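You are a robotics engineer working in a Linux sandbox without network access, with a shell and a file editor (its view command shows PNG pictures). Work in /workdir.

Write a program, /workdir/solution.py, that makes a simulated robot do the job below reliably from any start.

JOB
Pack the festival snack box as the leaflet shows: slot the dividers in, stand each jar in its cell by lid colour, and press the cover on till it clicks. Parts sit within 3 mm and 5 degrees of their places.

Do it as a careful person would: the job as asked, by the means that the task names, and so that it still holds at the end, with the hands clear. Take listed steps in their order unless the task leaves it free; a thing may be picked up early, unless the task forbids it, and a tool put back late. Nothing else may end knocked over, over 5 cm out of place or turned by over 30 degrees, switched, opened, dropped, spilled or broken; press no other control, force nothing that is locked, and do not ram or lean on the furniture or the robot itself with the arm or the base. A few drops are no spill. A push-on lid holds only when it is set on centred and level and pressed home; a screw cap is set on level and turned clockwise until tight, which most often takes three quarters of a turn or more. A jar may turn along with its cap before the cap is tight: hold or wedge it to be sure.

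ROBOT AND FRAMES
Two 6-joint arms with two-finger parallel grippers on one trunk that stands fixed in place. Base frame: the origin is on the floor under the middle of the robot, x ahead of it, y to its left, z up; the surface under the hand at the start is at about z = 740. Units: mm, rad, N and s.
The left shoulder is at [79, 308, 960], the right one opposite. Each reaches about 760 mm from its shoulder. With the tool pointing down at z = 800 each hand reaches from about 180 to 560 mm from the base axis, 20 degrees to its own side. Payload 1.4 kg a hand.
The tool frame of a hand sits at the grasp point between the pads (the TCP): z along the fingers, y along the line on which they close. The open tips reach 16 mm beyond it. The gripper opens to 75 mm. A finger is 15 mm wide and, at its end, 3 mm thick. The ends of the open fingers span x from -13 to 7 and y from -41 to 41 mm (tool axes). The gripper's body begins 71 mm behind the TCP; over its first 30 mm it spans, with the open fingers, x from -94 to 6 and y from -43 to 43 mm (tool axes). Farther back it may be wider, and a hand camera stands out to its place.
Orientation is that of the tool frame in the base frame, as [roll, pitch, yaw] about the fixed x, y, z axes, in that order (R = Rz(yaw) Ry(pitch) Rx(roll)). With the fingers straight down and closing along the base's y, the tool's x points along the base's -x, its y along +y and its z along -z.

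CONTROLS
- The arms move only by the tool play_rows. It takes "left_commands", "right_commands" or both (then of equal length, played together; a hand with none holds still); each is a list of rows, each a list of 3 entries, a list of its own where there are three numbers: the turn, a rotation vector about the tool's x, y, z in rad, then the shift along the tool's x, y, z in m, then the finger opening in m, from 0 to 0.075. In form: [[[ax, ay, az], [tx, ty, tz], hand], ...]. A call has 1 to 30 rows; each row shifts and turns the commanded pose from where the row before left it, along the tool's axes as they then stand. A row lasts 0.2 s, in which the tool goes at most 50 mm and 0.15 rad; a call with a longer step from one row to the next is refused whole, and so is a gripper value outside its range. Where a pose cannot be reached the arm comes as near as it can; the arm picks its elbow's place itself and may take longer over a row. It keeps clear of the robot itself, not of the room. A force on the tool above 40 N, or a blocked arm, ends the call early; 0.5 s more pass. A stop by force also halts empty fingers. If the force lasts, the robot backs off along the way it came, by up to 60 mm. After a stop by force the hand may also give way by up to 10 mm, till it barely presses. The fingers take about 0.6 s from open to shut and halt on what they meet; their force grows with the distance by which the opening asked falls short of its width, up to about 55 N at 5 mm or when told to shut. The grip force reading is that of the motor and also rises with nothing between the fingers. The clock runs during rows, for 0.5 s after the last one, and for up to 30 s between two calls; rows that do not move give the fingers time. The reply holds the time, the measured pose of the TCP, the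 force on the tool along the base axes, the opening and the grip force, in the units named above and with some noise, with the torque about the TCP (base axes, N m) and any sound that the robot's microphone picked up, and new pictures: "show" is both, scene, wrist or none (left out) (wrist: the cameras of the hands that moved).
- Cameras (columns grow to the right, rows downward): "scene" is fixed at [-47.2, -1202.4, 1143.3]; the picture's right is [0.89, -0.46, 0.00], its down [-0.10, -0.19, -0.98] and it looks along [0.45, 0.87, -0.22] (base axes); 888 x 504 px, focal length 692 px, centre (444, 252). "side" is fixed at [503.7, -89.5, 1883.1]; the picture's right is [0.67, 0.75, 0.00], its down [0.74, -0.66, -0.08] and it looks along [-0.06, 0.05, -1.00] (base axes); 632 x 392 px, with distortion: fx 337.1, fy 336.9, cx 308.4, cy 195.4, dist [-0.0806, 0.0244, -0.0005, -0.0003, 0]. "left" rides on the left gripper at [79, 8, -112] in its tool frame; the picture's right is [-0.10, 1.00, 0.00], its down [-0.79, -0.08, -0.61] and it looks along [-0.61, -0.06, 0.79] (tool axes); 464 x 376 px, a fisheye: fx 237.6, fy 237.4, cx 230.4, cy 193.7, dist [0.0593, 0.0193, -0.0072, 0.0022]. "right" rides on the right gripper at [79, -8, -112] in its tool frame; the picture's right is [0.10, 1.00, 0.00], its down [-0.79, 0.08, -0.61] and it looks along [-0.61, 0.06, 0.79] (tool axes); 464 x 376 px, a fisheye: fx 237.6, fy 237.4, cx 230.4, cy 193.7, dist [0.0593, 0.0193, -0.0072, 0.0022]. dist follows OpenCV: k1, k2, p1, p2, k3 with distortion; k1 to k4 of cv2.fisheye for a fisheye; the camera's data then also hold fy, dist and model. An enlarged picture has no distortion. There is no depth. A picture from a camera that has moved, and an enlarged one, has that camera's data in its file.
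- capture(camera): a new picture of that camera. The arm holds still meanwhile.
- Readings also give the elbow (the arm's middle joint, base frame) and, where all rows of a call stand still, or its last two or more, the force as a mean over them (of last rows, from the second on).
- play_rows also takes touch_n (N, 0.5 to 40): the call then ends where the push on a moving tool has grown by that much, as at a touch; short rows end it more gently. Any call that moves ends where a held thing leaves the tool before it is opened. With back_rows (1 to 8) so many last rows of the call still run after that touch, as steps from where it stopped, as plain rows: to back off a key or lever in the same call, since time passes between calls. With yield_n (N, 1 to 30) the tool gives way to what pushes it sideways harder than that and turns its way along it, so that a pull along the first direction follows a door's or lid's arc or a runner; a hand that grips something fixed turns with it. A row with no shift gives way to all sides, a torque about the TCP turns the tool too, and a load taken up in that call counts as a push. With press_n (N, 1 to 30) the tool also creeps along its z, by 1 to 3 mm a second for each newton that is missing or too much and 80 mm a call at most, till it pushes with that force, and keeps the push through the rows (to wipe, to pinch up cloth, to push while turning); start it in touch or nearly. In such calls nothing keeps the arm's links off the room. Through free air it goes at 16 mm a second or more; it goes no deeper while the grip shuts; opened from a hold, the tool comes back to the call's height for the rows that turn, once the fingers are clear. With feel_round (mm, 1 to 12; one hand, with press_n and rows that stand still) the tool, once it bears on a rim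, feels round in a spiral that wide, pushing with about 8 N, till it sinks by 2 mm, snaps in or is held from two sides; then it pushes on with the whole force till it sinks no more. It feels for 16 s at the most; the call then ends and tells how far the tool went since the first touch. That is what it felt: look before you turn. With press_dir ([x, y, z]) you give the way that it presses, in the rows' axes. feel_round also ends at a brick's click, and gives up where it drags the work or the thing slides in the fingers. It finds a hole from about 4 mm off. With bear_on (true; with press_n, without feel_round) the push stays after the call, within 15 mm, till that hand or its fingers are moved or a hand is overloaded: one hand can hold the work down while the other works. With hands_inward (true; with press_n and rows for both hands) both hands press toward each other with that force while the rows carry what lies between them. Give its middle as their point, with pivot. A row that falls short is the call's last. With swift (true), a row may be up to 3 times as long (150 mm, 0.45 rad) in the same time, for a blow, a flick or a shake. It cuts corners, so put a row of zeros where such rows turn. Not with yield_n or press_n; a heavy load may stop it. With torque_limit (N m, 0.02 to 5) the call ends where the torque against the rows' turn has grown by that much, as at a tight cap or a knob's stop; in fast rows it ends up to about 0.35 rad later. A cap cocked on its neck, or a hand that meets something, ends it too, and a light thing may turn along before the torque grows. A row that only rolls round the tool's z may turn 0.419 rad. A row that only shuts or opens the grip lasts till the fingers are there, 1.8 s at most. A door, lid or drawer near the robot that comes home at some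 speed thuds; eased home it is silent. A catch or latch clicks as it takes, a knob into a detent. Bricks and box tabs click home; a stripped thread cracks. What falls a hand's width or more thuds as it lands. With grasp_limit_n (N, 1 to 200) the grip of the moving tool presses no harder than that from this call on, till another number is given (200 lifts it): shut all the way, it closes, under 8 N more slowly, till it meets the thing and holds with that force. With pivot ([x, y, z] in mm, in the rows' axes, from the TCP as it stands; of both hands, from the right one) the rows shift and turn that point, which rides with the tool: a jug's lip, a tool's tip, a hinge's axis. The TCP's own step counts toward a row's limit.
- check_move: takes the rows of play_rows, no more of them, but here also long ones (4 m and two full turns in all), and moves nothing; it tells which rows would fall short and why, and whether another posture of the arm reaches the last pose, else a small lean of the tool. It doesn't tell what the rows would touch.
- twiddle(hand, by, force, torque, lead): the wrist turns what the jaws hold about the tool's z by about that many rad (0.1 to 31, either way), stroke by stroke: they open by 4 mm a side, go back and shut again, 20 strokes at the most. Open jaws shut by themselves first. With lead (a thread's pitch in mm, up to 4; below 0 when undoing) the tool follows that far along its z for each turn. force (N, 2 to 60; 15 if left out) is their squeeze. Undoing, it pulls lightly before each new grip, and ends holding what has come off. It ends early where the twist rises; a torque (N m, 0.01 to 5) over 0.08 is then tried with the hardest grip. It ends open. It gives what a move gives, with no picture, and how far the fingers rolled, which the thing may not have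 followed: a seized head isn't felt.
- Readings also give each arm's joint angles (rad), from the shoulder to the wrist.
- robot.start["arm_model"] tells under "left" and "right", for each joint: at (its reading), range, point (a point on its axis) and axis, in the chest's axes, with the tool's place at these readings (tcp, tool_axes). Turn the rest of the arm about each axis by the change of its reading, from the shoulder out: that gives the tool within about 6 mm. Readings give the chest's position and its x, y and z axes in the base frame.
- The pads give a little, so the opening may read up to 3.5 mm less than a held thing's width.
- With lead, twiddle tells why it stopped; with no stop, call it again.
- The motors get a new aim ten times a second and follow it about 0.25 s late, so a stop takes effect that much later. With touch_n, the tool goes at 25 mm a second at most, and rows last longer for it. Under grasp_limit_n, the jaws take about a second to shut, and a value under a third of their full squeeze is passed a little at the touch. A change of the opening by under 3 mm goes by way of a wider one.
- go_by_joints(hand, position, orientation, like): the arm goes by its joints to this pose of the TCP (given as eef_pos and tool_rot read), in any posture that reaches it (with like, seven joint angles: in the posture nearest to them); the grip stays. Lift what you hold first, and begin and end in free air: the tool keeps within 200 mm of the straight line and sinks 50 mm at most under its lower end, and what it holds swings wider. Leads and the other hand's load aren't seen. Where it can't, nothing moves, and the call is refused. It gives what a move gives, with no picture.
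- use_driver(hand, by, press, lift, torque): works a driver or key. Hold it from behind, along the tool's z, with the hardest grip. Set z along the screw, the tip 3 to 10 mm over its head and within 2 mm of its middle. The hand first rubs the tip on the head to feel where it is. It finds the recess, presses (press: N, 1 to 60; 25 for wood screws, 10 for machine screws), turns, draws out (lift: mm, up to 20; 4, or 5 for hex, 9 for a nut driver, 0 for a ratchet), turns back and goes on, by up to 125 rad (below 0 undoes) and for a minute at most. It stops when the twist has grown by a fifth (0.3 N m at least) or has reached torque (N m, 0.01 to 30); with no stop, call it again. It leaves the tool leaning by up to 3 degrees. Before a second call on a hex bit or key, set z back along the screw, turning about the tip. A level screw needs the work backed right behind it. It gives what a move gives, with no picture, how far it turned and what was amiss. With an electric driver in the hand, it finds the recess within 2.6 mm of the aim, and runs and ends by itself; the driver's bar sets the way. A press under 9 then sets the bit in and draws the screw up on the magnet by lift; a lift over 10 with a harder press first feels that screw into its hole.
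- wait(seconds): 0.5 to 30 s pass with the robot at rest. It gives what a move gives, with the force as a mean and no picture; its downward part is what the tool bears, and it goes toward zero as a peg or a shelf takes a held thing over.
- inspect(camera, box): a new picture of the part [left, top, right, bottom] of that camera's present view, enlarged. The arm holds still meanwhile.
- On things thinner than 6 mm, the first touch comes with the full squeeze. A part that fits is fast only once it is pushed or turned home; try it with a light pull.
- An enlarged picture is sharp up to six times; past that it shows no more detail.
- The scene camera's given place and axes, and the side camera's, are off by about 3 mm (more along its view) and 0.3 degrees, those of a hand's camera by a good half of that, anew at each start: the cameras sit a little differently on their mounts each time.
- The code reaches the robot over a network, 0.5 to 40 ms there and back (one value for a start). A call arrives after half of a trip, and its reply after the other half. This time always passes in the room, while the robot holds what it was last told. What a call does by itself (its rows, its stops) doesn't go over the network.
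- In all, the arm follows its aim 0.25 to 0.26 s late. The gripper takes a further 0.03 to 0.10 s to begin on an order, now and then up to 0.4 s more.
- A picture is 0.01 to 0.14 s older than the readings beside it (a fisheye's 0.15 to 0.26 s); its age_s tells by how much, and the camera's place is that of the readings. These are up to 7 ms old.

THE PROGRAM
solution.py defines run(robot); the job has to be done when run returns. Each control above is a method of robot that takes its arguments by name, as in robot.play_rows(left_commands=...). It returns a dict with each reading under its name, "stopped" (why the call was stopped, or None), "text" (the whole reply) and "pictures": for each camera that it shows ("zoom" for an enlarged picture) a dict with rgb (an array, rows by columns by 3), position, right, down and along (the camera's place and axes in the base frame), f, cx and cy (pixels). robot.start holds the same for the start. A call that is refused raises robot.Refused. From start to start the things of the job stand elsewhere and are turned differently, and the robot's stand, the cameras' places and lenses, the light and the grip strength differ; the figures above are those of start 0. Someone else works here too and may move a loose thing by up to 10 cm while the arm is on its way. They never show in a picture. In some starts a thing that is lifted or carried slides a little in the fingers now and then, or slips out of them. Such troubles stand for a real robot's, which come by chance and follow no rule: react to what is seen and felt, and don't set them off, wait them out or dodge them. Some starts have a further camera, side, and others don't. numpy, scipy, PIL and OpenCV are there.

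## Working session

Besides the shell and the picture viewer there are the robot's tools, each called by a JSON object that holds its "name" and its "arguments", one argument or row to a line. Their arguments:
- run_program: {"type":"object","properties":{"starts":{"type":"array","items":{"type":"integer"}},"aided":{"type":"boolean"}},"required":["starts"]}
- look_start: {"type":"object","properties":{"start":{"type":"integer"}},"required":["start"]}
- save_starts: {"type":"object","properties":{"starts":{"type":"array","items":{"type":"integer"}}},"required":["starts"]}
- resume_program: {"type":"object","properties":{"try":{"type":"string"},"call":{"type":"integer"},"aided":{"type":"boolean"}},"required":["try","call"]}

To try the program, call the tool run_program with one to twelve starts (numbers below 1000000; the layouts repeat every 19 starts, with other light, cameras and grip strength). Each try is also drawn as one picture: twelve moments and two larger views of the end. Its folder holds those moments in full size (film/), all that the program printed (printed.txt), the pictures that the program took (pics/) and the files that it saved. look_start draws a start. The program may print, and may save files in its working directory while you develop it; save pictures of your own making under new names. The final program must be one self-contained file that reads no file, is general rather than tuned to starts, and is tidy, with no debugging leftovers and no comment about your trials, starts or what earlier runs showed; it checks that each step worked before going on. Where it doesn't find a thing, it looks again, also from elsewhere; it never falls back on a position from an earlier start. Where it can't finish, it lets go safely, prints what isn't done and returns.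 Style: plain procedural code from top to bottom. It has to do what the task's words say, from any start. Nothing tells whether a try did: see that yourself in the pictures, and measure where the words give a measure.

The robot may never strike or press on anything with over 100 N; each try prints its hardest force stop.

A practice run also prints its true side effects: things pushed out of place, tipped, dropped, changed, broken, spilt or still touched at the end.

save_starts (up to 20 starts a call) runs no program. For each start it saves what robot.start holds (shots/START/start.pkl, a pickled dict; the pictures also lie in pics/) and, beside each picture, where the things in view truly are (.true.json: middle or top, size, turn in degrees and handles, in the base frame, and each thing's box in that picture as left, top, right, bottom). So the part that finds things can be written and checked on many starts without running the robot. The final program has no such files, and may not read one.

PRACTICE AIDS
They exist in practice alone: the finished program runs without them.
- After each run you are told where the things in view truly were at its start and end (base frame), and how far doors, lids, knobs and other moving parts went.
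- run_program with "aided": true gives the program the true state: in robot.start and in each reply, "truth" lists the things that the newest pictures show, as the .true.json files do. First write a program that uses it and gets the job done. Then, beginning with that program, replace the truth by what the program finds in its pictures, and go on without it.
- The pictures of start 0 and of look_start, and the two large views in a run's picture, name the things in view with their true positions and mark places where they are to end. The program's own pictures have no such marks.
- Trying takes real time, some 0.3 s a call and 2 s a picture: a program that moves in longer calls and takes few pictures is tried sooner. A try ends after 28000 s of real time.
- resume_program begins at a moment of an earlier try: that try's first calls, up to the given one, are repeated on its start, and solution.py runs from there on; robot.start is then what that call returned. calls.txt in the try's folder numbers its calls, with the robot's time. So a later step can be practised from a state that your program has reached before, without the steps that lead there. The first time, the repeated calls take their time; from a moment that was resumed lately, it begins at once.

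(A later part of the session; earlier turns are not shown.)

```bash
cd /workdir && cat src/p6_find.py
```

```text
# ---------------------------------------------------------------- finding the parts

VIEWS = ((0, 0), (0.7, 0.3), (-0.7, 0.3))      # turn and tilt of the hand
ROUND_THE_BOX = [(x, y, 0) for x, y in ((-90, -230), (-90, -370), (70, -350), (70, -210), (-160, 1), (-140, 270), (0, 270),
                                        (0, 0), (-60, 430), (0, -500))]
GRID = 2.0
GRID_X, GRID_Y = np.arange(150, 870, GRID), np.arange(-700, 800, GRID)
# Seen from above, each kind is a patch: its height, its half sizes, and the step in which its turn is tried.
PATCH = dict(box=(15, 84, 113, 0.1), cover=(2, 92, 122, 0.035), long=(28, 115, 1.5, 0.025), short=(16, 86, 5, 0.06),
             **{'flat long': (14, 109, 7, 0.04), 'flat short': (14, 84, 11, 0.06)},
             **dict.fromkeys(COLOURS, (49, 21, 21, np.pi)), knob=(60, 14, 14, np.pi))

# What it takes to believe in a part: the uncertainty of its patch, the share and count of marks on edges, the distance.
PROOF = dict(dict.fromkeys(COLOURS, ([3, 3, 0, 0, 0, 0], 0.8, 24, 450)),
             box=([15, 15, 0, 0, 0, 0.08], 0.5, 150, 800), cover=([4, 4, 0, 0, 0, 0.03], 0.45, 150, 480),
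             long=([2, 2, 0, 0, 0, 0.02], 0.6, 65, 450), short=([6, 4, 0, 0, 0, 0.04], 0.6, 60, 450))
FALLEN_PROOF = dict(dict.fromkeys(COLOURS, (0.68, 30)), cover=(0.47, 220), long=(0.71, 120), short=(0.62, 90))


def evidence(pic, kind):
    """How much each pixel looks like a part of this kind."""
    rgb = cv2.GaussianBlur(pic['rgb'], (0, 0), 0.8)
    tints = tint(rgb)
    if kind == 'flat long':
        uneven = cv2.morphologyEx(np.log(rgb.min(2) + 8), cv2.MORPH_GRADIENT, np.ones((5, 5)))
        return (1 - np.tanh(np.maximum(uneven - 0.03, 0) / 0.1)) * likeness(tints, PAINT_NUMBER['bright'])
    if kind in ('long', 'cover'):
        level = np.log(rgb.min(2) + 8) if kind == 'long' else np.ascontiguousarray(tints[..., 1])
        ridge = np.tanh(cv2.morphologyEx(level, cv2.MORPH_TOPHAT, np.ones((11, 11))) / 0.2)
        return ridge * likeness(tints, PAINT_NUMBER['bright' if kind == 'long' else 'gold'])
    paint = PAINT_NUMBER[kind if kind in COLOURS else 'gold' if kind in ('box', 'knob') else 'orange']
    return likeness(tints, paint) * np.clip(tints @ USUAL[paint] / (USUAL[paint] @ USUAL[paint]) / 0.6, 0, 1)


def stencil(kind, yaw):
    """Weights that reward evidence on the kind's patch and punish it just around."""
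    _, half_x, half_y, step = PATCH[kind]
    size = int(np.hypot(half_x, half_y) / GRID) + 6
    x, y = np.mgrid[-size:size + 1, -size:size + 1] * GRID
    beyond = np.maximum(np.abs(x * np.cos(yaw) + y * np.sin(yaw)) - half_x, np.abs(y * np.cos(yaw) - x * np.sin(yaw)) - half_y)
    if step == np.pi:
        beyond = np.hypot(x, y) - half_x
    if kind == 'cover':
        beyond = np.abs(beyond) - 2.5
    on, around = beyond < 0.5, (beyond > 4) & (beyond < 10)
    return (on / on.sum() - 0.8 * around / around.sum()).astype(np.float32)


def candidates(pics, kind, height):
    """Where the pictures may show this kind's patch at this height: the match and the patch's pose, the best first."""
    _, half_x, half_y, step = PATCH[kind]
    ground = np.stack(np.meshgrid(GRID_X, GRID_Y, [BOARD + height], indexing='ij'), -1)[:, :, 0]
    pixels = [(pic, project(pic, apply(inv(pic['eye']), ground))) for pic in pics]
    chart = np.mean([sample(evidence(pic, kind).astype(np.float32), uv) * in_picture(pic, uv) for pic, uv in pixels], 0)
    best, best_yaw = np.full(chart.shape, -1.0), np.zeros(chart.shape)
    for yaw in np.arange(-np.pi / 2, np.pi / 2, step):
        match = cv2.filter2D(chart, -1, stencil(kind, yaw), borderType=cv2.BORDER_CONSTANT)
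        best_yaw[match > best] = yaw
        best = np.maximum(best, match)
    found = []
    while best.max() > 0.2 / len(pics) and len(found) < 8:
        at = np.unravel_index(best.argmax(), best.shape)
        found.append((best[at], shift(*ground[at], best_yaw[at])))
        near = np.abs(apply(inv(found[-1][1]), ground))
        best[(near[..., 0] < 1.5 * half_x) & (near[..., 1] < half_y + 12)] = -1
    return found


def by_notches(pic, T):
    """Shifts a long divider onto the three notches in its top edge. None if they are not there."""
    x, y = np.arange(-135, 136), np.arange(-7, 7.5, 0.5)
    strip = np.stack(np.meshgrid(x, y, [DIVIDER_HEIGHT]), -1)[:, :, 0]
    uv = project(pic, apply(inv(pic['eye']) @ T, strip))
    level = cv2.blur(np.log(sample(pic['rgb'], uv).min(2) + 8), (3, 3))
    depth = cv2.dilate(np.minimum(np.roll(level, 7, 1), np.roll(level, -7, 1)) - level, np.ones((7, 1)))
    weakest = np.min([np.roll(depth, k * int(PITCH), 1) for k in (-1, 0, 1)], 0) * (np.abs(x) < 25)
    row, column = np.unravel_index(cv2.blur(weakest, (1, 7)).argmax(), weakest.shape)
    return T @ shift(x[column], y[row]) if weakest[row, column] > 0.08 and in_picture(pic, uv).all() else None


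def over_box(w, point):
    return np.all(np.abs(apply(inv(pose(w, 'box')), point)[:2]) < BOX[:2])


def overlaps(w, kind, T):
    """Whether a part at T would stand in a known one."""
    shares = np.arange(0, 0.95 if kind in HALF_LENGTH else 0.65, 0.1)
    core = apply(T, np.vstack([FEET[kind] * share + [0, 0, 10] for share in shares]))
    return any(clearance(core, [BLOCK[other]['planes'] @ inv(pose(w, name))]) < 5 for name, other in w['kind'].items())


def missing(w, kind=None):
    return [name for name in w['wanted'] if name not in w['kind'] and kind in (None, w['wanted'][name])]


def discover(w, pic):
    """Looks in a picture for missing parts that stand on the board. It takes more views to find a lost divider or cover."""
    for kind, (sigma, share, count, farthest) in PROOF.items():
        names = [name for name in missing(w, kind) if kind in COLOURS or name not in w['lost_at']]
        for _, patch in candidates([pic], kind, PATCH[kind][0]) if names else ():
            T = laid_down(w, kind, patch)
            T = by_notches(pic, T) if kind == 'long' else T
            if T is None or not names or overlaps(w, kind, T) or length((T - pic['eye'])[:3, 3]) > farthest:
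                continue
            set_state(w, names[0], T, sigma)
            w['kind'][names[0]] = kind
            if measure(w, pic, names[0], share, count):
                names.pop(0)
            else:
                del w['kind'][names[0]]


def in_area(w, point, margin):
    return np.all(w['area'] @ [*point[:2], 1] < margin)


def likely_spots(w, pics, patch, heights, taken):
    """The few best matches for a patch at these heights that lie apart, near the kit and outside the space taken."""
    spots, kept = [spot for height in heights for spot in candidates(pics, patch, height)], []
    for _, T in sorted(spots, key=lambda spot: -spot[0]):
        if (in_area(w, T[:3, 3], 90 if patch in COLOURS else 25)
                and all(length((inv(T) @ other)[:3, 3] / [PATCH[patch][1] + 10, PATCH[patch][2] + 10, 30]) > 1 for other in kept)):
            kept.append(T)
    return [T for T in kept if clearance(T[None, :3, 3], taken) > 4][:4]


def cover_guesses(pics):
    """Poses in which the cover may lie: about each spot that may be its knob, the attitude that puts most of its rim on gold."""
    knob, tilts = shift(z=PATCH['knob'][0]), np.linspace(-0.55, 0.55, 21)
    ends = apply(inv(knob), FEET['cover'][[0, 1, 3, 2, 0]])
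    rim = np.vstack([np.linspace(a, b, 10, endpoint=False) for a, b in itertools.pairwise(ends)])
    turns = Rotation.from_euler('zxy', corners(np.arange(0, np.pi, 0.05), tilts, tilts)).as_matrix()
    charts = [np.sqrt(cv2.GaussianBlur(evidence(pic, 'cover').astype(np.float32), (0, 0), 4)) for pic in pics]
    found = []
    for _, spot in (spot for height in range(54, 125, 6) for spot in candidates(pics, 'knob', height)[:2]):
        points = rim @ turns.transpose(0, 2, 1) + spot[:3, 3]
        match = sum(sample(chart, project(pic, apply(inv(pic['eye']), points))).sum(1) for pic, chart in zip(pics, charts))
        found.append((match.max(), frame(turns[match.argmax()], spot[:3, 3]) @ inv(knob)))
    return [(T, adjoint(knob) * [3, 3, 4, 0.04, 0.04, 0.03]) for _, T in sorted(found, key=lambda guess: -guess[0])[:5]]


def fallen_guesses(w, pics, kind, fellows):
    """Poses in which a jar or a divider may lie, each with its uncertainty."""
    if kind in COLOURS:
        turns = [shift(yaw=yaw) @ rolled(roll) for roll in (0.7, np.pi / 2) for yaw in np.arange(0, 6.2, 1 / roll)]
        ways, sigma = {kind: [np.eye(4)] + turns}, [5, 5, 5, 0.17, 0.17, 0.17]
    else:
        rolls = {kind: (0, -0.5, 0.5), 'flat ' + kind: (-1.7, -1.2, 1.2, 1.7)}
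        ways, sigma = {patch: map(rolled, angles) for patch, angles in rolls.items()}, [7, 3, 4, 0.15, 0.08, 0.03]
    taken = [BLOCK[kind]['planes'] @ inv(T) for T in fellows]
    for patch, turns in ways.items():
        heights = range(19 if patch in ('long', *COLOURS) else 1, 90, 9)
        for T, turn in itertools.product(likely_spots(w, pics, patch, heights, taken), turns):
            own = turn @ shift(z=-PATCH[patch][0])
            yield T @ own, adjoint(inv(own)) * sigma


def body_texture(pic, T):
    """How uneven the picture is where the snacks of a jar at T would be."""
    uv = project(pic, apply(inv(pic['eye']) @ T, corners((-8, 0, 8), (-8, 0, 8), range(8, 24, 2))))
    return np.std(np.log(sample(pic['rgb'], uv[None]).sum(2) + 24))


def lowest(kind, T):
    return apply(T, BLOCK[kind]['points'])[:, 2].min()


def laid_down(w, kind, T):
    """The pose with the part's lowest face laid on the board or on the floor of the box."""
    block = BLOCK[kind]
    normals, middle = block['planes'][:, :3] @ T[:3, :3].T, apply(T, block['middle'])
    T = frame(Rotation.align_vectors([0, 0, -1], normals[normals[:, 2].argmin()])[0].as_matrix(), middle) @ shift(*-middle) @ T
    return shift(z=BOARD + FLOOR * ('box' in w['kind'] and over_box(w, middle)) - lowest(kind, T)) @ T


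def can_lie(w, kind, T):
    """No part lies in a jar, below the board, or behind the box, where the leaflet shows pictures of them."""
    middle = apply(T, BLOCK[kind]['middle'])
    x, y, _ = apply(inv(pose(w, 'box')), middle)
    jars = [BLOCK[other]['planes'] @ inv(pose(w, name)) for name, other in w['kind'].items() if other in COLOURS]
    return clearance(middle[None], jars) > 0 and lowest(kind, T) > BOARD - 5 and (x < BOX[0] + 15 or y < -BOX[1])


def discover_fallen(w, pics, name):
    """Looks in several views of one spot for a part in any attitude and at any height. Its known fellows are masked."""
    kind, best = w['wanted'][name], (0, None)
    fellows = [pose(w, other) for other in w['kind'] if w['kind'][other] == kind]
    mask = [dict(swollen(BLOCK[kind], 2), paint=PAINT_NUMBER['hand'])]
    scenes = [(pic, pic['scene'] + [(inv(pic['eye']) @ T, mask) for T in fellows]) for pic in pics]
    w['tried'] = []  # DEV
    for T, spread in cover_guesses(pics) if kind == 'cover' else fallen_guesses(w, pics, kind, fellows):
        for scale in (1, 0.4):
            found = fit([(pic, inv(pic['eye']) @ T, scene) for pic, scene in scenes], shape_of(kind, T), scale * spread)
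            T, share, count = T @ twist(scale * spread @ found['z']), share_of(found, kind, True), found['good'].sum()
            if share < 0.3:
                break
        merit = share * count ** 0.2
        if kind in COLOURS:
            merit *= 1 + 0.3 * np.tanh(np.median([body_texture(pic, T) for pic in pics]) / 0.1)
        w['tried'].append((merit, share, count, T, [pic.pop('dbg', None) for pic in pics], found))  # DEV
        if np.all(np.array([merit, share, count]) > [best[0], *FALLEN_PROOF[kind]]) and can_lie(w, kind, T):
            best = merit, T
    if best[0]:
        laid = laid_down(w, kind, best[1])
        if max(misfit(laid, best[1], BLOCK[kind]['points'])) < 4.5:
            set_resting(w, name, laid, [2, 2, 0, 0, 0, 0.02])
        else:
            set_resting(w, name, best[1], [2, 2, 2, 0.05, 0.02, 0.02])
        w['kind'][name] = kind


def nearer_hand(point):
    return min(HANDS, key=lambda hand: length(point - SHOULDER[hand]))


def search(w, points, kind=None, distance=330.0, views=VIEWS[:1]):
    """Looks at these points until no part of this kind is missing."""
    for (turn, tilt), point in itertools.product(views, points):
        if missing(w, kind):
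            view(w, nearer_hand(point), point, distance, turn, tilt)
    return not missing(w, kind)


def find_box(w):
    """Finds the box and calibrates both arms on it. From then on its place counts as exact, and all else is told from it."""
    w['wanted'] = {'box': 'box'}
    if not search(w, [np.array([x, y, BOARD]) for x in (520, 380, 640) for y in (80, -120, 280, -320)], 'box', 450, VIEWS):
        return False
    for hand in HANDS:
        for distance, turn, tilt in ((330, 0, 0.1), (230, 0.7 * SIDE[hand], 0), (230, -0.6 * SIDE[hand], 0)):
            view(w, hand, pose(w, 'box')[:3, 3], distance, turn, tilt)
    H = locate(w, 'box')[1]
    correct(w, H, np.linalg.cholesky(H @ w['P'] @ H.T + 1e-10 * np.eye(6)), np.zeros(6), 1e6 * np.eye(6))
    return True


def find_parts(w, kind):
    """Looks from three sides for the missing parts of a kind: where they were lost from sight, then all round the box."""
    points = [w['lost_at'][name] for name in missing(w, kind) if name in w['lost_at']]
    clues = points or [pose(w, name)[:3, 3] for name in w['kind'] if w['kind'][name] == kind] or [pose(w, 'box')[:3, 3]]
    for point in points + sorted(apply(pose(w, 'box'), ROUND_THE_BOX), key=lambda point: length(point - clues, 1).min()):
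        pics = [pic for way in VIEWS if missing(w, kind) and (pic := view(w, nearer_hand(point), point, 290, *way))]
        for name in missing(w, kind) if len(pics) > 1 else ():
            discover_fallen(w, pics, name)


def note_fixtures(w):
    """Notes the cleats round the box, the racks in which the dividers stand, and the area that the kit takes up."""
    blocks = [('box', piece) for piece in SHAPES['box'] if piece['paint'] == PAINT_NUMBER['hand']]
    blocks += [(name, solid(corners((-6, 6), (-7.5, 7.5), (0, 6)) + [share * HALF_LENGTH[kind], 0, 0], 'board', False))
               for name, kind in w['kind'].items() if kind in HALF_LENGTH for share in (-0.4, 0.4)]
    w['fixtures'] += [piece['planes'] @ inv(pose(w, name)) for name, piece in blocks]
    w['area'] = ConvexHull(np.vstack([apply(pose(w, name), FEET[kind])[:, :2] for name, kind in w['kind'].items()])).equations


# ---------------------------------------------------------------- reading the leaflet

def panel_outlines(w, pic):
    """The corners of each dark four-sided patch behind the box: top left, top right, bottom right, bottom left."""
    camera = inv(pose(w, 'box')) @ pic['eye']
    whiteness = cv2.GaussianBlur(pic['rgb'].min(2), (0, 0), 0.8)
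    for level in np.geomspace(45, 200, 12):
        mask = cv2.morphologyEx((whiteness < level).astype(np.uint8), cv2.MORPH_OPEN, np.ones((3, 3)))
        for contour in cv2.findContours(mask, cv2.RETR_LIST, cv2.CHAIN_APPROX_SIMPLE)[0]:
            hull = cv2.convexHull(contour)
            quad = cv2.approxPolyDP(hull, 0.025 * cv2.arcLength(hull, True), True)[:, 0].astype(np.float32)
            if len(quad) == 4 and cv2.contourArea(contour) > max(1200, 0.85 * cv2.contourArea(hull)):
                rays = np.c_[(quad - pic['centre']) / pic['f'], np.ones(4)] @ camera[:3, :3].T
                if np.all(rays[:, 0] > 0.05):
                    left, up = (rays[:, 1:] / rays[:, :1]).T
                    by_height = np.argsort(-up)
                    yield quad[sorted(by_height[:2], key=lambda i: -left[i]) + sorted(by_height[2:], key=lambda i: left[i])]


def read_panel(pic, quad):
    """The lid colours in the leaflet's view from above, far row first and from the left. None for any other patch."""
    frame_corners = np.float32([(1, 1), (1, -1), (-1, -1), (-1, 1)]) * np.float32(BOX[:2])
    warp = cv2.getPerspectiveTransform(frame_corners, quad)
    crossings = corners((PITCH / 2, -PITCH / 2), (PITCH, 0, -PITCH), (0,))[:, :2]
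    patch = corners((-1, 0, 1), (-1, 0, 1), (0,))[:, :2]
    spots = np.vstack([CELLS[:, None] + 8 * patch, crossings[:, None] + 4 * patch, 1.15 * frame_corners[:, None] + patch])
    tints = tint(sample(cv2.GaussianBlur(pic['rgb'], (0, 0), 0.8), cv2.perspectiveTransform(spots, warp)))
    hues = USUAL[[PAINT_NUMBER[colour] for colour in COLOURS]]
    votes = np.argmax((tints[:-4] - np.median(tints[-4:], (0, 1))) @ hues.T / length(hues, 1), 2)
    lids, between = votes[:len(CELLS)], votes[len(CELLS):]
    if np.all(lids == lids[:, :1]) and np.mean(between == COLOURS.index('yellow')) > 0.9 and len(set(lids[:, 0])) > 2:
        return [COLOURS[vote] for vote in lids[:, 0]]
    return None


def read_leaflet(w):
    """Looks along the leaflet behind the box until its view from above can be read."""
    for y, tilt, hand in itertools.product((0, 150, -150, 300), (0.45, 0.7), HANDS[::-1]):
        pic = view(w, hand, apply(pose(w, 'box'), [BOX[0] + 60, y, 40]), 300, 0.4 * SIDE[hand], tilt)
        for quad in panel_outlines(w, pic) if pic else ():
            colours = read_panel(pic, quad)
            if colours:
                return colours
    return None
```

```bash
cd /workdir && cat src/p7_plan.py
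```

```text
# ---------------------------------------------------------------- choosing grasps

def grip(axes, point, closing, width, gap, cost):
    """A way to hold a part. closing marks the part's axes that the pads may close along; gap is the opening before."""
    return dict(tool=frame(axes, point - axes @ PAD), closing=np.array(closing), width=width, gap=gap, cost=cost, leans=0)


def divider_grips(on_top, across):
    """By the top edge at these places along it, or across the width if the divider lies flat."""
    grips = [dict(grip(tool_axes(0, tilt), [x, 0, z], [0, 1, 0], 3, 20, 2 * tilt ** 2 + (x / 60) ** 2 + (x > 0) + extra), leans=leans)
             for z, leans, extra in ((20.5, 0.3, 0), (10, 0.8, 3)) for tilt in np.arange(0, 0.75, 0.1) for x in on_top]
    return grips + [grip(rot([np.pi / 2, 0, 0]) @ tool_axes(heading, tilt), [side * x, 0, DIVIDER_HEIGHT / 2], [0, 0, 1],
                         DIVIDER_HEIGHT, 41, 10 * tilt ** 2 + (x / 50) ** 2)
                    for heading in (0, np.pi) for tilt in (-0.3, 0, 0.3, 0.6) for x in across for side in (-1, 1)]


def jar_grips():
    """By the lid, or by the body if the jar lies on its side."""
    return ([grip(tool_axes(0, tilt), [0, 0, 44.5], [1, 1, 0], 44, 53, 2 * tilt ** 2 + (tilt < 0))
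             for tilt in np.r_[-15, -12, -9:10, 9.5, 10, 10.5, 12, 15, 18] / 10]
            + [grip(tool_axes(0, tilt), [0, 0, z], [1, 1, 0], 41, 52, 8) for tilt in (-1.5, -1.2, 1.5, 1.8, 2.1) for z in (12, 26)])


GRIPS = dict.fromkeys(COLOURS, jar_grips())
GRIPS.update(long=divider_grips((-20, -42, -74, 20), (20, 74, 92, 106)), short=divider_grips((0, -52), (12, 52, 66, 78)),
             cover=[grip(tool_axes(heading, tilt), [0, 0, 58], [1, 1, 0], 30, 55, 2 * tilt ** 2)
                    for heading in np.arange(12) * np.pi / 12 for tilt in np.arange(0, 0.75, 0.1)])


def grasp_at(w, hand, tool, gap, things, flat):
    """The cost of a pose of the open hand. For a flat part the fingertips may go aside a little, or rest on what it lies on."""
    cost = strain(w, hand, tool) if tool[2, 2] < -0.35 else np.inf
    if cost == np.inf:
        return dict(cost=cost)
    points = apply(tool, hand_points(w, hand, gap))
    sunk, options = BOARD - points[:, 2].min(), []
    for aside, lift, enough in ((0, 0, 7), (-3.5, 0, 4), (3.5, 0, 4), (0, 6.5, 0))[:4 if flat else 1]:
        step = aside * tool[:3, 1] + [0, 0, max(sunk, lift)]
        options.append((min(clearance(points + step, things), enough), step, max(sunk, lift) > 0))
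    room, step, rests = max(options, key=lambda option: option[0])
    if room < -1 or sunk > (14 if flat else -3):
        return dict(cost=np.inf)
    cost = max(cost, strain(w, hand, backed(tool, 38))) + ((7 - room) / 3) ** 2 + 5 * tool[2, 1] ** 2
    return dict(cost=cost, tool=shift(*step) @ tool, gap=gap, rests=rests)


def lean_cost(lean):
    return min(50 * abs(lean), 7 + 10 * abs(lean))


def levelled(T):
    """A divider that lies aslant, turned some way toward the level. Fingers set for that reach past both its edges."""
    turn = np.clip(np.arctan(T[2, 2] / (T[2, 1] + 1e-9)), -0.25, 0.25)
    return T @ shift(z=DIVIDER_HEIGHT / 2) @ rolled(turn) @ shift(z=-DIVIDER_HEIGHT / 2)


def grasps(w, name, T, leans=()):
    """For each hand and grip, the easiest grasp of the part at T. By its top edge a divider may be held leaning."""
    kind, things, found = w['kind'][name], obstacles(w, name), {}
    if not over_box(w, T[:3, 3]):
        things.append(BLOCK['box']['planes'] @ inv(pose(w, 'box')))
    turns = [shift(yaw=turn) for turn in np.linspace(0, 2 * np.pi, 24 if kind in COLOURS else 2, endpoint=False)]
    for hand, (number, way) in itertools.product(HANDS, enumerate(GRIPS[kind])):
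        best = dict(cost=np.inf)
        for lean in [0] + [side * lean for lean in leans for side in (-1, 1) if lean < way['leans']]:
            cost = way['cost'] + lean_cost(lean)
            gap, leaning = way['gap'] + 65 * max(abs(lean) - 0.15, 0), levelled(T) if way['closing'][2] else T @ rolled(lean)
            for turn in turns if cost < best['cost'] else ():
                grasp = grasp_at(w, hand, leaning @ turn @ way['tool'], gap, things, way['closing'][2])
                if cost + grasp['cost'] < best['cost']:
                    found[hand, number] = best = dict(grasp, cost=cost + grasp['cost'], lean=abs(lean))
    return found


def free_spots(w, name):
    """Spots on the board among the parts' first places with room for a jar, those between the arms first."""
    box = pose(w, 'box')
    things = obstacles(w, name) + [BLOCK['box']['planes'] @ inv(box)]
    points = apply(box, corners(range(-200, 100, 20), range(-400, 400, 20), (0,)))
    spots = []
    for point in sorted(points, key=lambda point: max(length(point - SHOULDER[hand]) for hand in HANDS)):
        if (in_area(w, point, -JAR[0]) and clearance(point[None], things) > 2 * JAR[0]
                and all(length(point - spot) > 70 for spot in spots)):
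            spots.append(point)
    return [shift(*spot) for spot in spots[:12]]


def ledges(w, name):
    """Poses of a divider that lies flat across a near corner of the box or the cover, its top edge outward."""
    found = []
    for support, kind in w['kind'].items():
        if kind in ('box', 'cover'):
            T, top = pose(w, support), BLOCK[kind]['points'][:, 2].max()
            for corner, (skew, along) in itertools.product(FEET[kind], ((0, 0), (-0.35, 0), (0.35, 0), (-0.35, -20), (0.35, 20))):
                outward = np.arctan2(*np.sign(corner[1::-1])) + skew
                ledge = T @ shift(*corner[:2], top + 1.5, outward + np.pi / 2) @ shift(along, 40) @ rolled(np.pi / 2)
                above = apply(ledge, corners(np.linspace(-1.1, 1.1, 25) * HALF_LENGTH[w['kind'][name]], (0,), (-10, 14, 38)))
                if apply(T, corner)[0] < T[0, 3] and clearance(above, obstacles(w, name)) > 0:
                    found.append(ledge)
    return found


def stopovers(w, name):
    """Where a part can be left to be gripped anew: the places for the last stop, and those for a stop before that."""
    if w['kind'][name] in HALF_LENGTH:
        spots = ledges(w, name)
        yield spots
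        yield spots + [T @ shift(z=DIVIDER_HEIGHT) @ rolled(np.pi) for T in spots]
    elif w['kind'][name] in COLOURS:
        spots = free_spots(w, name)
        yield spots
        yield spots + [T @ shift(z=JAR[0], yaw=turn) @ rolled(np.pi / 2) @ shift(z=-JAR[1] / 2)
                       for T in spots[::2] for turn in np.arange(4) * np.pi / 2]


def best_transfer(w, name, source, puts):
    """The easiest way to take the part at source with a hand and a grip that can also put it down."""
    takes = grasps(w, name, source, (0.2, 0.4, 0.6, 0.75) if source[2, 2] < 0.99 else ())
    plans = [dict(cost=take['cost'] + puts[hand, number]['cost'], name=name, hand=hand, grip=GRIPS[w['kind'][name]][number],
                  take=take, put=puts[hand, number]) for (hand, number), take in takes.items() if (hand, number) in puts]
    return min(plans, key=lambda plan: plan['cost'], default=None)


def plan_transfer(w, names, place):
    """The next transfer on the way of one of these parts to a place in the box: straight there, else to a stopover."""
    def puts_at(name, T, onward=0.0):
        found = grasps(w, name, T, () if onward else np.arange(1, 6) * 0.03)
        return {key: dict(put, cost=put['cost'] + onward, place=inv(pose(w, 'box')) @ T, last=not onward)
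                for key, put in found.items()}

    puts = {name: puts_at(name, pose(w, 'box') @ place) for name in names}
    plans = [plan for name in names if (plan := best_transfer(w, name, pose(w, name), puts[name]))]
    if plans:
        return min(plans, key=lambda plan: plan['cost'])
    for name in names:
        for stops in stopovers(w, name):
            ways = [way for T in stops if (onward := best_transfer(w, name, T, puts[name]))
                    for way in puts_at(name, T, onward['cost']).items()]
            puts[name] = dict(sorted(ways, key=lambda way: -way[1]['cost']))
            if plan := best_transfer(w, name, pose(w, name), puts[name]):
                return plan
    return None


def slides(w, name):
    """The pushes that move a fallen divider along a free lane, the shortest first."""
    end, things = HALF_LENGTH[w['kind'][name]], obstacles(w, name)
    for distance, turn in itertools.product((45, 65, 100, 140), (0, np.pi)):
        T = pose(w, name) @ shift(yaw=turn)
        lane = apply(T, corners(end + np.arange(4, distance + 8, 2), (0,), (5, 14, 23)))
        if clearance(lane, things) < -1.5 or not in_area(w, lane[-1], 25):
            continue
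        for heading, hand in itertools.product((0, 0.5, -0.5, 1, -1, np.pi), HANDS):
            first, last = (frame(tool_axes(yaw_of(T) + heading), [*apply(T, [x, 0, 12])[:2], BOARD + 12])
                           for x in (-end - 16, -end - 3 + distance))
            if all(grasp_at(w, hand, tool, 0, things, True)['cost'] < 9 for tool in (first, last)):
                yield dict(name=name, hand=hand, first=first, last=last, way=distance * T[:2, 0], after=T @ shift(distance - 5))
                break


def plan_slide(w, names, place):
    """A push that brings a fallen divider out of a nook, if possible to where the fingers are known to get round it."""
    plans = [plan for name in names for plan in slides(w, name)]
    for plan in plans:
        if plan_transfer(dict(w, value={**w['value'], plan['name']: plan['after']}), [plan['name']], place):
            return plan
    return plans[0] if plans else None
```

```bash
cd /workdir && cat src/p8_steps.py
```

```text
# ---------------------------------------------------------------- taking and putting

def attach(w, name, hand):
    """From now on the part rides with the tool; the pads have centred it and set it straight between them."""
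    arm, kind = w['arm'][hand], w['kind'][name]
    T, H = relate(w, hand, name)
    held = np.where(arm['grip']['closing'], apply(arm['grip']['tool'], PAD), apply(inv(T), PAD))
    swing = Rotation.align_vectors([0, 1, 0], T[:3, :3] @ (T[1, :3] * arm['grip']['closing']))[0]
    R = swing.as_matrix() @ T[:3, :3]
    T = frame(R, apply(T, held) * [1, 0, 1] - R @ held)
    A = adjoint(inv(T) @ shift(*PAD))
    turn = 0.012 if kind in HALF_LENGTH else 0.02
    sigma = np.hypot([0.7, 0.3, 0.7, turn, turn, turn], swing.magnitude() * np.array([5, 0, 6, 0, 0.15, 0]))
    set_state(w, name, T, sigma, hand, A @ np.diag([1, 0, 1, 0, 1, 0]) @ np.linalg.inv(A) @ H)
    arm.update(holds=name, weight=WEIGHT[kind])


def take(w, plan):
    """Picks a part up. False if things are not where the grasp was planned for, or the part is not in the fingers."""
    name, hand, grasp = plan['name'], plan['hand'], plan['take']
    arm, known = w['arm'][hand], {other: pose(w, other) for other in w['kind']}
    on_part, pads = inv(known[name]) @ grasp['tool'], PAD + corners((-20, 20), (0,), (0,))
    park(w, OTHER[hand])
    arm.update(gap=75.0, grip=plan['grip'])
    travel(w, hand, backed(grasp['tool'], 55))
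    if name not in look(w, hand)['seen'] or any(has_moved(w, other, T) for other, T in known.items()):
        return False
    arm['gap'] = grasp['gap']
    move(w, hand, pose(w, name) @ on_part)
    settle(w, hand, pose(w, name) @ on_part, pads, 2.0)
    look(w, hand)
    if not has_moved(w, name, known[name]):
        settle(w, hand, pose(w, name) @ on_part, pads, 2.0)
        if grasp['rests']:
            push(w, hand, [3, 6, 8])
        set_gap(w, hand, 0.0)
        if max(arm['grip']['width'] - 5, 0.9) < arm['width'] < arm['grip']['width'] + 3:
            attach(w, name, hand)
            return True
        set_gap(w, hand, grasp['gap'])
    move(w, hand, backed(pose(w, hand), 55))
    return False


def has_moved(w, name, T):
    return name not in w['kind'] or length((pose(w, name) - T)[:3, 3]) > 12


def let_go(w, hand, place, sigma):
    """Opens the fingers and rises; the part is then expected at this place. sigma is along the part, across it and up."""
    arm = w['arm'][hand]
    set_resting(w, arm['holds'], pose(w, 'box') @ place, sigma)
    arm.update(holds=None, weight=0.0)
    set_gap(w, hand, arm['grip']['gap'])
    move(w, hand, backed(pose(w, hand), 55))


def turned_for(w, hand, place, tool):
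    """The place for the held part, turned by the part's symmetry so that the tool gets the planned heading."""
    name = w['arm'][hand]['holds']
    turn = yaw_of(inv(pose(w, 'box') @ place) @ tool @ w['value'][name])
    return place @ shift(yaw=turn if w['kind'][name] in COLOURS else np.pi * np.round(turn / np.pi))


def tool_for(w, hand, place, height=0.0):
    return shift(z=height) @ pose(w, 'box') @ place @ inv(w['value'][w['arm'][hand]['holds']])


def look_with_both(w, hand, name, watched):
    """Whether the hand's own camera or that of the watching hand finds the part."""
    seen = look(w, hand)['seen']
    if watched and name in w['kind']:
        seen |= look(w, OTHER[hand], pose(w, name)[:3, 3], 85)['seen']
    return name in seen and name in w['kind']


def line_up(w, hand, place, height, within, watched=False):
    """Holds the part at this height above its place, until the pictures show it there."""
    name = w['arm'][hand]['holds']
    feet = FEET[w['kind'][name]]
    for _ in range(4):
        look_with_both(w, hand, name, watched)
        sideways, up = misfit(place_of(w, name), shift(z=height) @ place, feet)
        if sideways < within + 0.4 and up < 4:
            return True
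        settle(w, hand, tool_for(w, hand, place, height), apply(w['value'][name], feet), within)
    return False


def push(w, hand, forces):
    """Bears lightly down through the pads, a row for each force. Each joint is led by its share."""
    q = w['arm'][hand]['q']
    return play(w, hand, [q - force * jacobian(hand, q, PAD)[2] / STIFFNESS for force in forces])


def ease_in(w, hand, goal):
    """Lowers the held part lightly onto its opening; a fading wiggle then finds the way in."""
    path = leg(w, hand, pose(w, hand), goal, 5)
    follow(w, hand, path + path[-1:] * 16, np.r_[np.zeros(len(path)), np.linspace(5, 1.5, 16)])


def off_by(w, name, place):
    """How far a part is beside or above its place: a jar by the ends of its axis, other parts by their worst corner."""
    T = inv(place) @ place_of(w, name)
    points = corners((0,), (0,), (0, JAR[1])) if w['kind'][name] in COLOURS else FEET[w['kind'][name]]
    miss = apply(T @ shift(yaw=np.pi * np.round(yaw_of(T) / np.pi)), points) - points
    return max(length(miss[:, :2], 1).max(), miss[:, 2].max()) if T[2, 2] > 0.99 else np.inf


def is_in_place(w, hand, name, place, within, watched=False):
    """Whether the pictures show the part in its place. In doubt the hand also looks from other sides."""
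    seen = look_with_both(w, hand, name, watched)
    for turn in (0.6, -0.6):
        if name in w['kind'] and not (seen and off_by(w, name, place) < within):
            pic = view(w, hand, apply(pose(w, name), [0, 0, 30]), 220, turn)
            seen = seen or pic and name in pic['seen']
    return seen and name in w['kind'] and off_by(w, name, place) < within


def set_down(w, hand, place, within):
    name = w['arm'][hand]['holds']
    park(w, OTHER[hand])
    travel(w, hand, tool_for(w, hand, place, 45))
    line_up(w, hand, place, 45, 4.0)
    move(w, hand, tool_for(w, hand, place, 3.5), 8)
    line_up(w, hand, place, 3.5, within)
    let_go(w, hand, shift(*(place_of(w, name) - place)[:2, 3]) @ place, [2, 2, 0, 0, 0, 0.02])


def put_jar(w, plan, place):
    set_down(w, plan['hand'], place, 0.9)
    return is_in_place(w, plan['hand'], plan['name'], place, 1.6)


def easiest_lean(w, hand, place):
    return min(np.arange(-5, 6) * 0.03, key=lambda lean: lean_cost(lean) + strain(w, hand, tool_for(w, hand, place @ rolled(lean), 42)))


def put_divider(w, plan, place):
    """Slots a divider in. Where the hand can only hold it leaning, it is let go halfway in and slides home."""
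    name, hand = plan['name'], plan['hand']
    travel(w, hand, tool_for(w, hand, place @ rolled(easiest_lean(w, hand, place)), 44))
    watched = watch(w, hand, apply(pose(w, 'box') @ place, [0, 0, 30]))
    for attempt in range(7):
        lean = easiest_lean(w, hand, place)
        held = place @ rolled(lean)
        loosen(w, name, 0.6 * np.array(SLIDE))
        if line_up(w, hand, held, 42, 1.2 + 0.2 * attempt, watched):
            ease_in(w, hand, tool_for(w, hand, held, 18))
            sideways, height = misfit(place_of(w, name), held, FEET[w['kind'][name]])
            if sideways < 4.5 and height < 24:
                break
            move(w, hand, tool_for(w, hand, held, 42), 8)
    else:
        return False
    if not lean:
        move(w, hand, tool_for(w, hand, place, -2), 5, wiggle=1.5)
        push(w, hand, [2, 4, 6, 6, 3, 0])
    let_go(w, hand, place, [0.4, 0.3, 3 if lean else 1, 0.01, 0.01, 0.002])
    return is_in_place(w, hand, name, place, 2.0, watched)


def press(w, hand, force, **options):
    down = -forward(hand, w['arm'][hand]['q'])[2, :3]
    rows = {hand + '_commands': [[[0, 0, 0], [0, 0, 0], 0.0]] * 15}
    note_reply(w, hand, w['robot'].play_rows(**rows, press_n=force, press_dir=down.tolist(), **options))


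def press_home(w, hand):
    """Presses on the held cover, harder and harder until it clicks, and eases off again."""
    for force in (10, 17, 22, 27):
        if force < 20 or 'snap' not in w['heard']:
            press(w, hand, force, bear_on=True)
    press(w, hand, 2)
    reset_commands(w)
    return 'snap' in w['heard']


def put_cover(w, plan, place):
    """Hooks the cover over one corner of the box, draws it against the walls, lays it level and presses it home."""
    name, hand = plan['name'], plan['hand']
    corner = np.array([-1, -SIDE[hand], 0])
    slope = corner * 3.0 / COVER
    tipped = shift(z=BOX[2]) @ frame(rot([-slope[1], slope[0], 0]), 0) @ shift(yaw=yaw_of(place))
    travel(w, hand, tool_for(w, hand, tipped, 40))
    watched = watch(w, hand, apply(pose(w, 'box'), [0, 0, 40]))
    loosen(w, name, [2, 0, 2, 0.02, 0.03, 0.02])
    line_up(w, hand, tipped, 40, 3.0, watched)
    for _ in range(5):
        line_up(w, hand, shift(*2 * corner) @ tipped, 12, 1.2, watched)
        w['heard'] = ''
        move(w, hand, tool_for(w, hand, shift(*2 * corner) @ tipped, -2), 3)
        move(w, hand, tool_for(w, hand, shift(*-5 * corner) @ tipped, -4), 1.5, wiggle=2.0)
        ease_in(w, hand, tool_for(w, hand, shift(*-2 * corner) @ place, -5))
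        look_with_both(w, hand, name, watched)
        if (off_by(w, name, place) < 7.5 or 'snap' in w['heard']) and press_home(w, hand):
            let_go(w, hand, place, [0.7, 0.7, 1.5, 0.01, 0.01, 0.005])
            return is_in_place(w, hand, name, place, 3.0, watched)
        move(w, hand, tool_for(w, hand, tipped, 12), 8)
        loosen(w, name, [2, 0, 2, 0.02, 0.03, 0.02])
    return False


def transfer(w, plan):
    """Takes a part and puts it where the plan says. True once it is in its last place."""
    name, hand = plan['name'], plan['hand']
    kind, source = w['kind'][name], place_of(w, name)
    if not take(w, plan):
        w['fumbled'].append(name)
        if name in w['kind']:
            loosen(w, name, own_sigma(source, [2, 2, 0, 0, 0, 0.01]))
            if w['fumbled'].count(name) % 2 == 0:
                forget(w, name)
        return False
    w['taken_from'].setdefault(name, source)
    place = turned_for(w, hand, plan['put']['place'], plan['put']['tool'])
    if not plan['put']['last']:
        set_down(w, hand, place, 2.5)
        return False
    done = (put_jar if kind in COLOURS else put_cover if kind == 'cover' else put_divider)(w, plan, place)
    if w['arm'][hand]['holds']:
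        set_down(w, hand, source, 1.0)
    return done


def slide(w, plan):
    """Pushes a fallen divider along by its end, with the shut fingers on the board."""
    hand, first, last = plan['hand'], plan['first'], plan['last']
    park(w, OTHER[hand])
    w['arm'][hand]['gap'] = 2.0
    travel(w, hand, backed(first, 55))
    move(w, hand, first, 8)
    move(w, hand, last, 5)
    move(w, hand, backed(shift(*-8 * plan['way'] / length(plan['way'])) @ last, 55))
    forget(w, plan['name'], plan['way'])


# ---------------------------------------------------------------- the job

def loose(w, kind):
    """Looks for the missing parts of a kind, and gives those of that kind that are known and not yet packed."""
    find_parts(w, kind)
    return [name for name in w['kind'] if w['kind'][name] == kind and name not in w['packed']]


def is_fallen_cover(w, name):
    return w['kind'][name] == 'cover' and name in w['taken_from'] and place_of(w, name)[2, 3] > 8


def pack(w, step):
    """Brings a part to its place in the box, and tries again until the pictures show it there."""
    for _ in range(12):
        names = loose(w, step['kind'])
        if any(is_fallen_cover(w, name) for name in names):
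            return
        on_box = [name for name in names if over_box(w, pose(w, name)[:3, 3])]
        if on_box:
            names = [min(on_box, key=lambda name: length((place_of(w, name) - step['place'])[:2, 3]))]
        if plan := plan_transfer(w, names, step['place']):
            with contextlib.suppress(Slipped):
                if transfer(w, plan):
                    w['packed'][plan['name']] = step
                    return
        elif step['kind'] in HALF_LENGTH and (plan := plan_slide(w, names, step['place'])):
            slide(w, plan)
        else:
            for name in names:
                forget(w, name)
            return


def clear_box(w):
    """Lays a cover that has fallen onto the box back on the board, as it may have shifted jars. True once it lies there."""
    for _ in range(6):
        names = loose(w, 'cover')
        if not names or not is_fallen_cover(w, names[0]):
            return bool(names)
        if plan := plan_transfer(w, names, w['taken_from'][names[0]]):
            with contextlib.suppress(Slipped):
                transfer(w, dict(plan, put=dict(plan['put'], last=False)))
        else:
            forget(w, names[0])
    return False


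def undone(w, steps):
    return [step for step in steps if not any(step is done for done in w['packed'].values())]


def pack_in_order(w, steps):
    """Does these steps in turn. One that fails comes again after those of its kind right behind it. False if it fails again."""
    for _, group in itertools.groupby(steps, key=lambda step: step['kind']):
        group = list(group)
        for _ in range(2):
            for step in undone(w, group):
                pack(w, step)
        if undone(w, group):
            return False
    return True


def check_jars(w):
    """Measures the packed jars afresh. One that has been nudged out of place no longer counts as packed."""
    jars = [name for name, step in w['packed'].items() if step['kind'] in COLOURS]
    for name in jars:
        loosen(w, name, [2, 2, 0, 0, 0, 0])
    seen = set()
    for turn, y in itertools.product((0, 0.6, -0.6), (-PITCH, PITCH)):
        if not turn or any(name not in seen or off_by(w, name, w['packed'][name]['place']) > 2.0 for name in jars):
            point = apply(pose(w, 'box'), [0, y, JAR[1]])
            pic = view(w, nearer_hand(point), point, 230, turn)
            seen |= pic['seen'] if pic else set()
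    for name in jars:
        if name not in seen or off_by(w, name, w['packed'][name]['place']) > 2.0:
            del w['packed'][name]


def fill_and_close(w, filling, closing):
    """The box is closed only when all that belongs in it has just been seen in its place."""
    for _ in range(5):
        if not pack_in_order(w, filling):
            return
        check_jars(w)
        if not undone(w, filling) and (pack_in_order(w, closing) or not clear_box(w)):
            return


def steps_of(colours):
    """The leaflet's steps in their order, each with its place in the box."""
    steps = [(f'{which} long divider', 'long', shift(x, 0, FLOOR, np.pi / 2))
             for which, x in (('far', PITCH / 2), ('near', -PITCH / 2))]
    steps += [(f'{which} short divider', 'short', shift(0, y, FLOOR))
              for which, y in (('right', -PITCH), ('middle', 0), ('left', PITCH))]
    steps += [(f'{colour} jar in cell {number + 1}', colour, shift(*CELLS[number], FLOOR))
              for number, colour in enumerate(colours)]
    steps += [('cover', 'cover', shift(z=COVER_SEAT))]
    return [dict(words=words, kind=kind, place=place) for words, kind, place in steps]


def pack_box(w):
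    """Does the job as far as it can, and gives what is not done."""
    if not find_box(w):
        return ['everything, as the box was not found']
    colours = read_leaflet(w)
    if colours is None:
        return ['everything, as the leaflet could not be read']
    steps = steps_of(colours)
    w['wanted'].update({f"{step['kind']} {number}": step['kind'] for number, step in enumerate(steps)})
    search(w, apply(pose(w, 'box'), ROUND_THE_BOX))
    for kind in dict.fromkeys(step['kind'] for step in steps):
        find_parts(w, kind)
    note_fixtures(w)
    fill_and_close(w, steps[:-1], steps[-1:])
    return [step['words'] for step in undone(w, steps)]


def run(robot):
    w = new_world(robot)
    not_done = pack_box(w)
    for hand in HANDS:
        park(w, hand)
    print('Not done: ' + '; '.join(not_done) + '.' if not_done else 'The box is packed and its cover has clicked.')
```

```bash
cd /workdir && cat my/n6.py && cat my/ed.py && cat my/sum.sh && cat my/show.py && ls runs | tail -14
```

```text
exec(open('/workdir/my/dbg.py').read())
import re
for run in sys.argv[1:]:
    ns=[int(l.split()[0]) for l in open(f'runs/{run}/trace.txt') if 'FALLEN cover' in l][:int(os.environ.get("N",8))];S=list(snaps(run))
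    for n in ns:
        pics=[]
        for s in [s for s in S if s['n']<=n][-3:]:
            w,pic=load(s);measure_all(w,pic);pic['eye']=pose(w,pic['camera'])@pic['turn'];pic['scene']=scene_of(w,pic);pics.append(pic)
        t0=time.time();discover_fallen(w,pics,'cover 17');B=inv(pose(w,'box'))
        print(run,n,'cover 17' in w['kind'],[(round(float(t[1]),2),int(t[2]),(B@t[3])[:3,3].round().tolist(),np.degrees(t[3][:2,2]).round().tolist()) for t in sorted(w['tried'],key=lambda t:-t[0])[:2]],round(time.time()-t0),flush=True)
import re,glob
def _file(a):
    fs=[f for f in sorted(glob.glob('/workdir/src/p*.py')) if a in open(f).read()];assert len(fs)==1,(a,fs);return fs[0]
def sub(a,b,p=None):
    p=p or _file(a);s=open(p).read();assert s.count(a)==1,(p,a,s.count(a));open(p,'w').write(s.replace(a,b))
def subf(name,new):
    p=_file('def '+name+'(');s=open(p).read()
    m=re.compile(r'^def '+name+r'\(.*?\n(?=\n\n|\Z)',re.S|re.M).search(s);assert m,name
    open(p,'w').write(s[:m.start()]+new.lstrip('\n')+s[m.end():] if new else s[:m.start()]+s[m.end()+2:])
#!/bin/sh
for d in /workdir/runs/$1_start*; do echo "## $(basename $d) eased=$(grep -c eased $d/trace.txt) takes=$(grep -c '== TAKE' $d/trace.txt) stopovers=$(grep -c STOPOVER $d/trace.txt) $(grep -E 'HEARD|^[0-9]+ press|END' $d/trace.txt | cut -d' ' -f2,3,4 | sed 's/ d//' | tr '\n' ';')"
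grep -E "TAKE ->|FAILED|STOP [^d]|FALLEN|CRASH|REFUSED|NOTE|DROP PLAN|SLIDE|DROPPING" $d/trace.txt | cut -c1-${2:-140}; grep "PUT" $d/trace.txt | sed -E 's/np.float64//; s/array//' | awk '{v=$7; gsub(/[(),]/,"",v); if ($3=="cover") print}' | cut -c1-100; done
exec(open('/workdir/my/dbg.py').read())
run=sys.argv[1];ns=list(map(int,sys.argv[2].split(',')));sc=float(sys.argv[3]) if len(sys.argv)>3 else 1;ims=[]
for s in snaps(run):
    if s['n'] in ns:
        w,pic=load(s)
        if len(sys.argv)<5: measure_all(w,pic)
        ims.append(draw(pic,str(s['n']),sc))
mont(ims,min(len(ims),int(4.1/sc)))
036_start126
037_start129
038_start131
038_start132
038_start134
038_start135
038_start136
038_start137
038_start139
038_start140
038_start141
038_start143
038_start144
038_start149
```

```bash
cd /workdir && grep -nE "FALLEN|DROP|PLAN|SLIDE|END" runs/038_start131/trace.txt | cut -c1-330 | head -20; cat my/n7.py; cat my/dbg.py | head -60
```

```text
40:32 DROP PLAN {1: 0.61, 16: 0.74, 17: 0.7}
72:61 DROPPING in row 10
85:69 FALLEN long 1 False [(0.54, 284, [-224.0, -0.0, -14.0]), (0.63, 106, [28.0, -4.0, 22.0])] 91
95:75 FALLEN long 1 False [(0.7, 194, [-105.0, -13.0, 0.0]), (0.63, 167, [-84.0, -13.0, 1.0])] 30
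105:81 FALLEN long 1 [74.3  1.2  5.5][ 69.3 -69.2 -69.2] [(0.89, 174, [74.0, 1.0, 4.0]), (0.7, 347, [-105.0, -13.0, -0.0])] 65
106:81 PLAN ['long 1'] None 12.4
119:87 FALLEN long 1 False [(0.7, 152, [48.0, -1.0, -2.0]), (0.6, 182, [75.0, 0.0, 3.0])] 64
129:93 FALLEN long 1 [74.2  1.6  5.5][ 69.3 -69.3 -69.3] [(0.81, 172, [74.0, 2.0, 4.0]), (0.7, 350, [-105.0, -13.0, -0.0])] 39
130:93 PLAN ['long 1'] None 5.8
134:94 END real 803 cpu 194
import sys;__name__='x'
exec(open('/workdir/my/plantest.py').read())
S=steps_of(COL)
s=list(snaps('038_start131'))[-1];w,pic=load(s);n=[n for n in w['wanted'] if 'long' in n and n not in w['packed']][0]
set_state(w,n,pose(w,'box')@shift(-100,-13,0,np.radians(-88)),[0]*6);w['kind'][n]='long'
print({k:place_of(w,k)[:2,3].round() for k in w['kind'] if length(place_of(w,k)[:2,3]-[-100,0])<300})
end=115.5;things=obstacles(w,n)
for distance,turn in itertools.product((45,100),(0,np.pi)):
    T=pose(w,n)@shift(yaw=turn);lane=apply(T,corners(end+np.arange(4,distance+8,2),(0,),(5,14,23)))
    print(distance,turn,round(clearance(lane,things),1),in_area(w,lane[-1],25),[(h[0],hd,[round(grasp_at(w,h,frame(tool_axes(yaw_of(T)+hd),[*apply(T,[x,0,12])[:2],BOARD+12]),0,things,True)['cost'],1) for x in (-end-16,-end-3+distance)]) for hd in (0,.5,-.5,np.pi) for h in HANDS if strain(w,h,frame(tool_axes(yaw_of(T)+hd),T[:3,3]+[0,0,12]))<99])
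import sys,pickle,time,glob,types,copy,os,json
for _f in sorted(glob.glob('/workdir/src/p*.py')): exec(compile(open(_f).read(),_f,'exec'))
np.set_printoptions(precision=2,suppress=True,linewidth=180)
def draw(pic,txt='',sc=1):
    im=np.ascontiguousarray(pic['rgb'][:,:,::-1].astype(np.uint8))
    if sc!=1: im=cv2.resize(im,None,fx=sc,fy=sc,interpolation=cv2.INTER_CUBIC)
    for name,seen,f,d in pic.get('fits',[]):
        if d is None: continue
        for p,g in zip(*d[:2]): cv2.circle(im,tuple(np.rint(((p+.5)*sc-.5)*16).astype(int)),14,((255,255,0) if seen else (0,0,0)) if g else (255,0,255),-1,cv2.LINE_AA,4)
    cv2.putText(im,txt,(3,im.shape[0]-8),0,.5,(255,255,255),1)
    return im
def mont(ims,cols=4,out='/workdir/my/a.png',sc=1):
    ims=list(ims);h=max(i.shape[0] for i in ims);W=max(i.shape[1] for i in ims)
    ims=[np.pad(i,((0,h-i.shape[0]),(0,W-i.shape[1]),(0,0))) for i in ims]
    while len(ims)%cols: ims.append(ims[0]*0)
    M=np.vstack([np.hstack(ims[i:i+cols]) for i in range(0,len(ims),cols)])
    cv2.imwrite(out,cv2.resize(M,None,fx=sc,fy=sc,interpolation=cv2.INTER_AREA))
KIND={'long divider':'long','short divider':'short','boondi jar':'blue','laddu jar':'yellow','murukku jar':'green','chegodi jar':'red'}
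def snaps(run):
    run=glob.glob(f'/workdir/runs/{run}')[0];start=pickle.load(open(run+'/start.pkl','rb'))
    files=sorted(glob.glob(run+'/pics/*_zoom.png'),key=lambda f:int(os.path.basename(f).split('_')[0]))
    with open(run+'/snaps.pkl','rb') as f:
        for file in files:
            try: s=pickle.load(f)
            except EOFError: return
            s['run']=run;s['file']=file;s['start']=start;yield s
def load(s):
    w=pickle.loads(s['w']);w['robot']=types.SimpleNamespace(start=s['start'])
    f=s['file']
    return w,picture_of(w,s['hand'],dict(s['shot'],rgb=cv2.imread(f)[:,:,::-1]))
def pk(f):
    out=[]
    with open(f,'rb') as h:
        while True:
            try: out.append(pickle.load(h))
            except EOFError: return out
def drops(run):
    S={s['n']:s for s in snaps(run)}
    for d in pk(f'/workdir/runs/{run}/drops.pkl'):
        d['snaps']=[S[n] for n in d['ns']];d['run']=run
        if not d['ns']: print('no view',run,d['name']);continue
        tr0=d['snaps'][0]['start']['truth'];d['origin']=np.array(min(t['centre'] for t in tr0 if 'long' in t['name']))+[175,0,-14]
        old=[t['centre'] for n,s in S.items() if n<d['ns'][0] for t in s['truth'] if 'centre' in t]+[t['centre'] for t in tr0 if 'centre' in t]
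        new=[t for s in d['snaps'] for t in s['truth'] if KIND.get(t['name'])==d['kind'] and min(length(np.array(old)-t['centre'],1))>2.5]
        d['true']=new[-1] if new else None
        yield d
```

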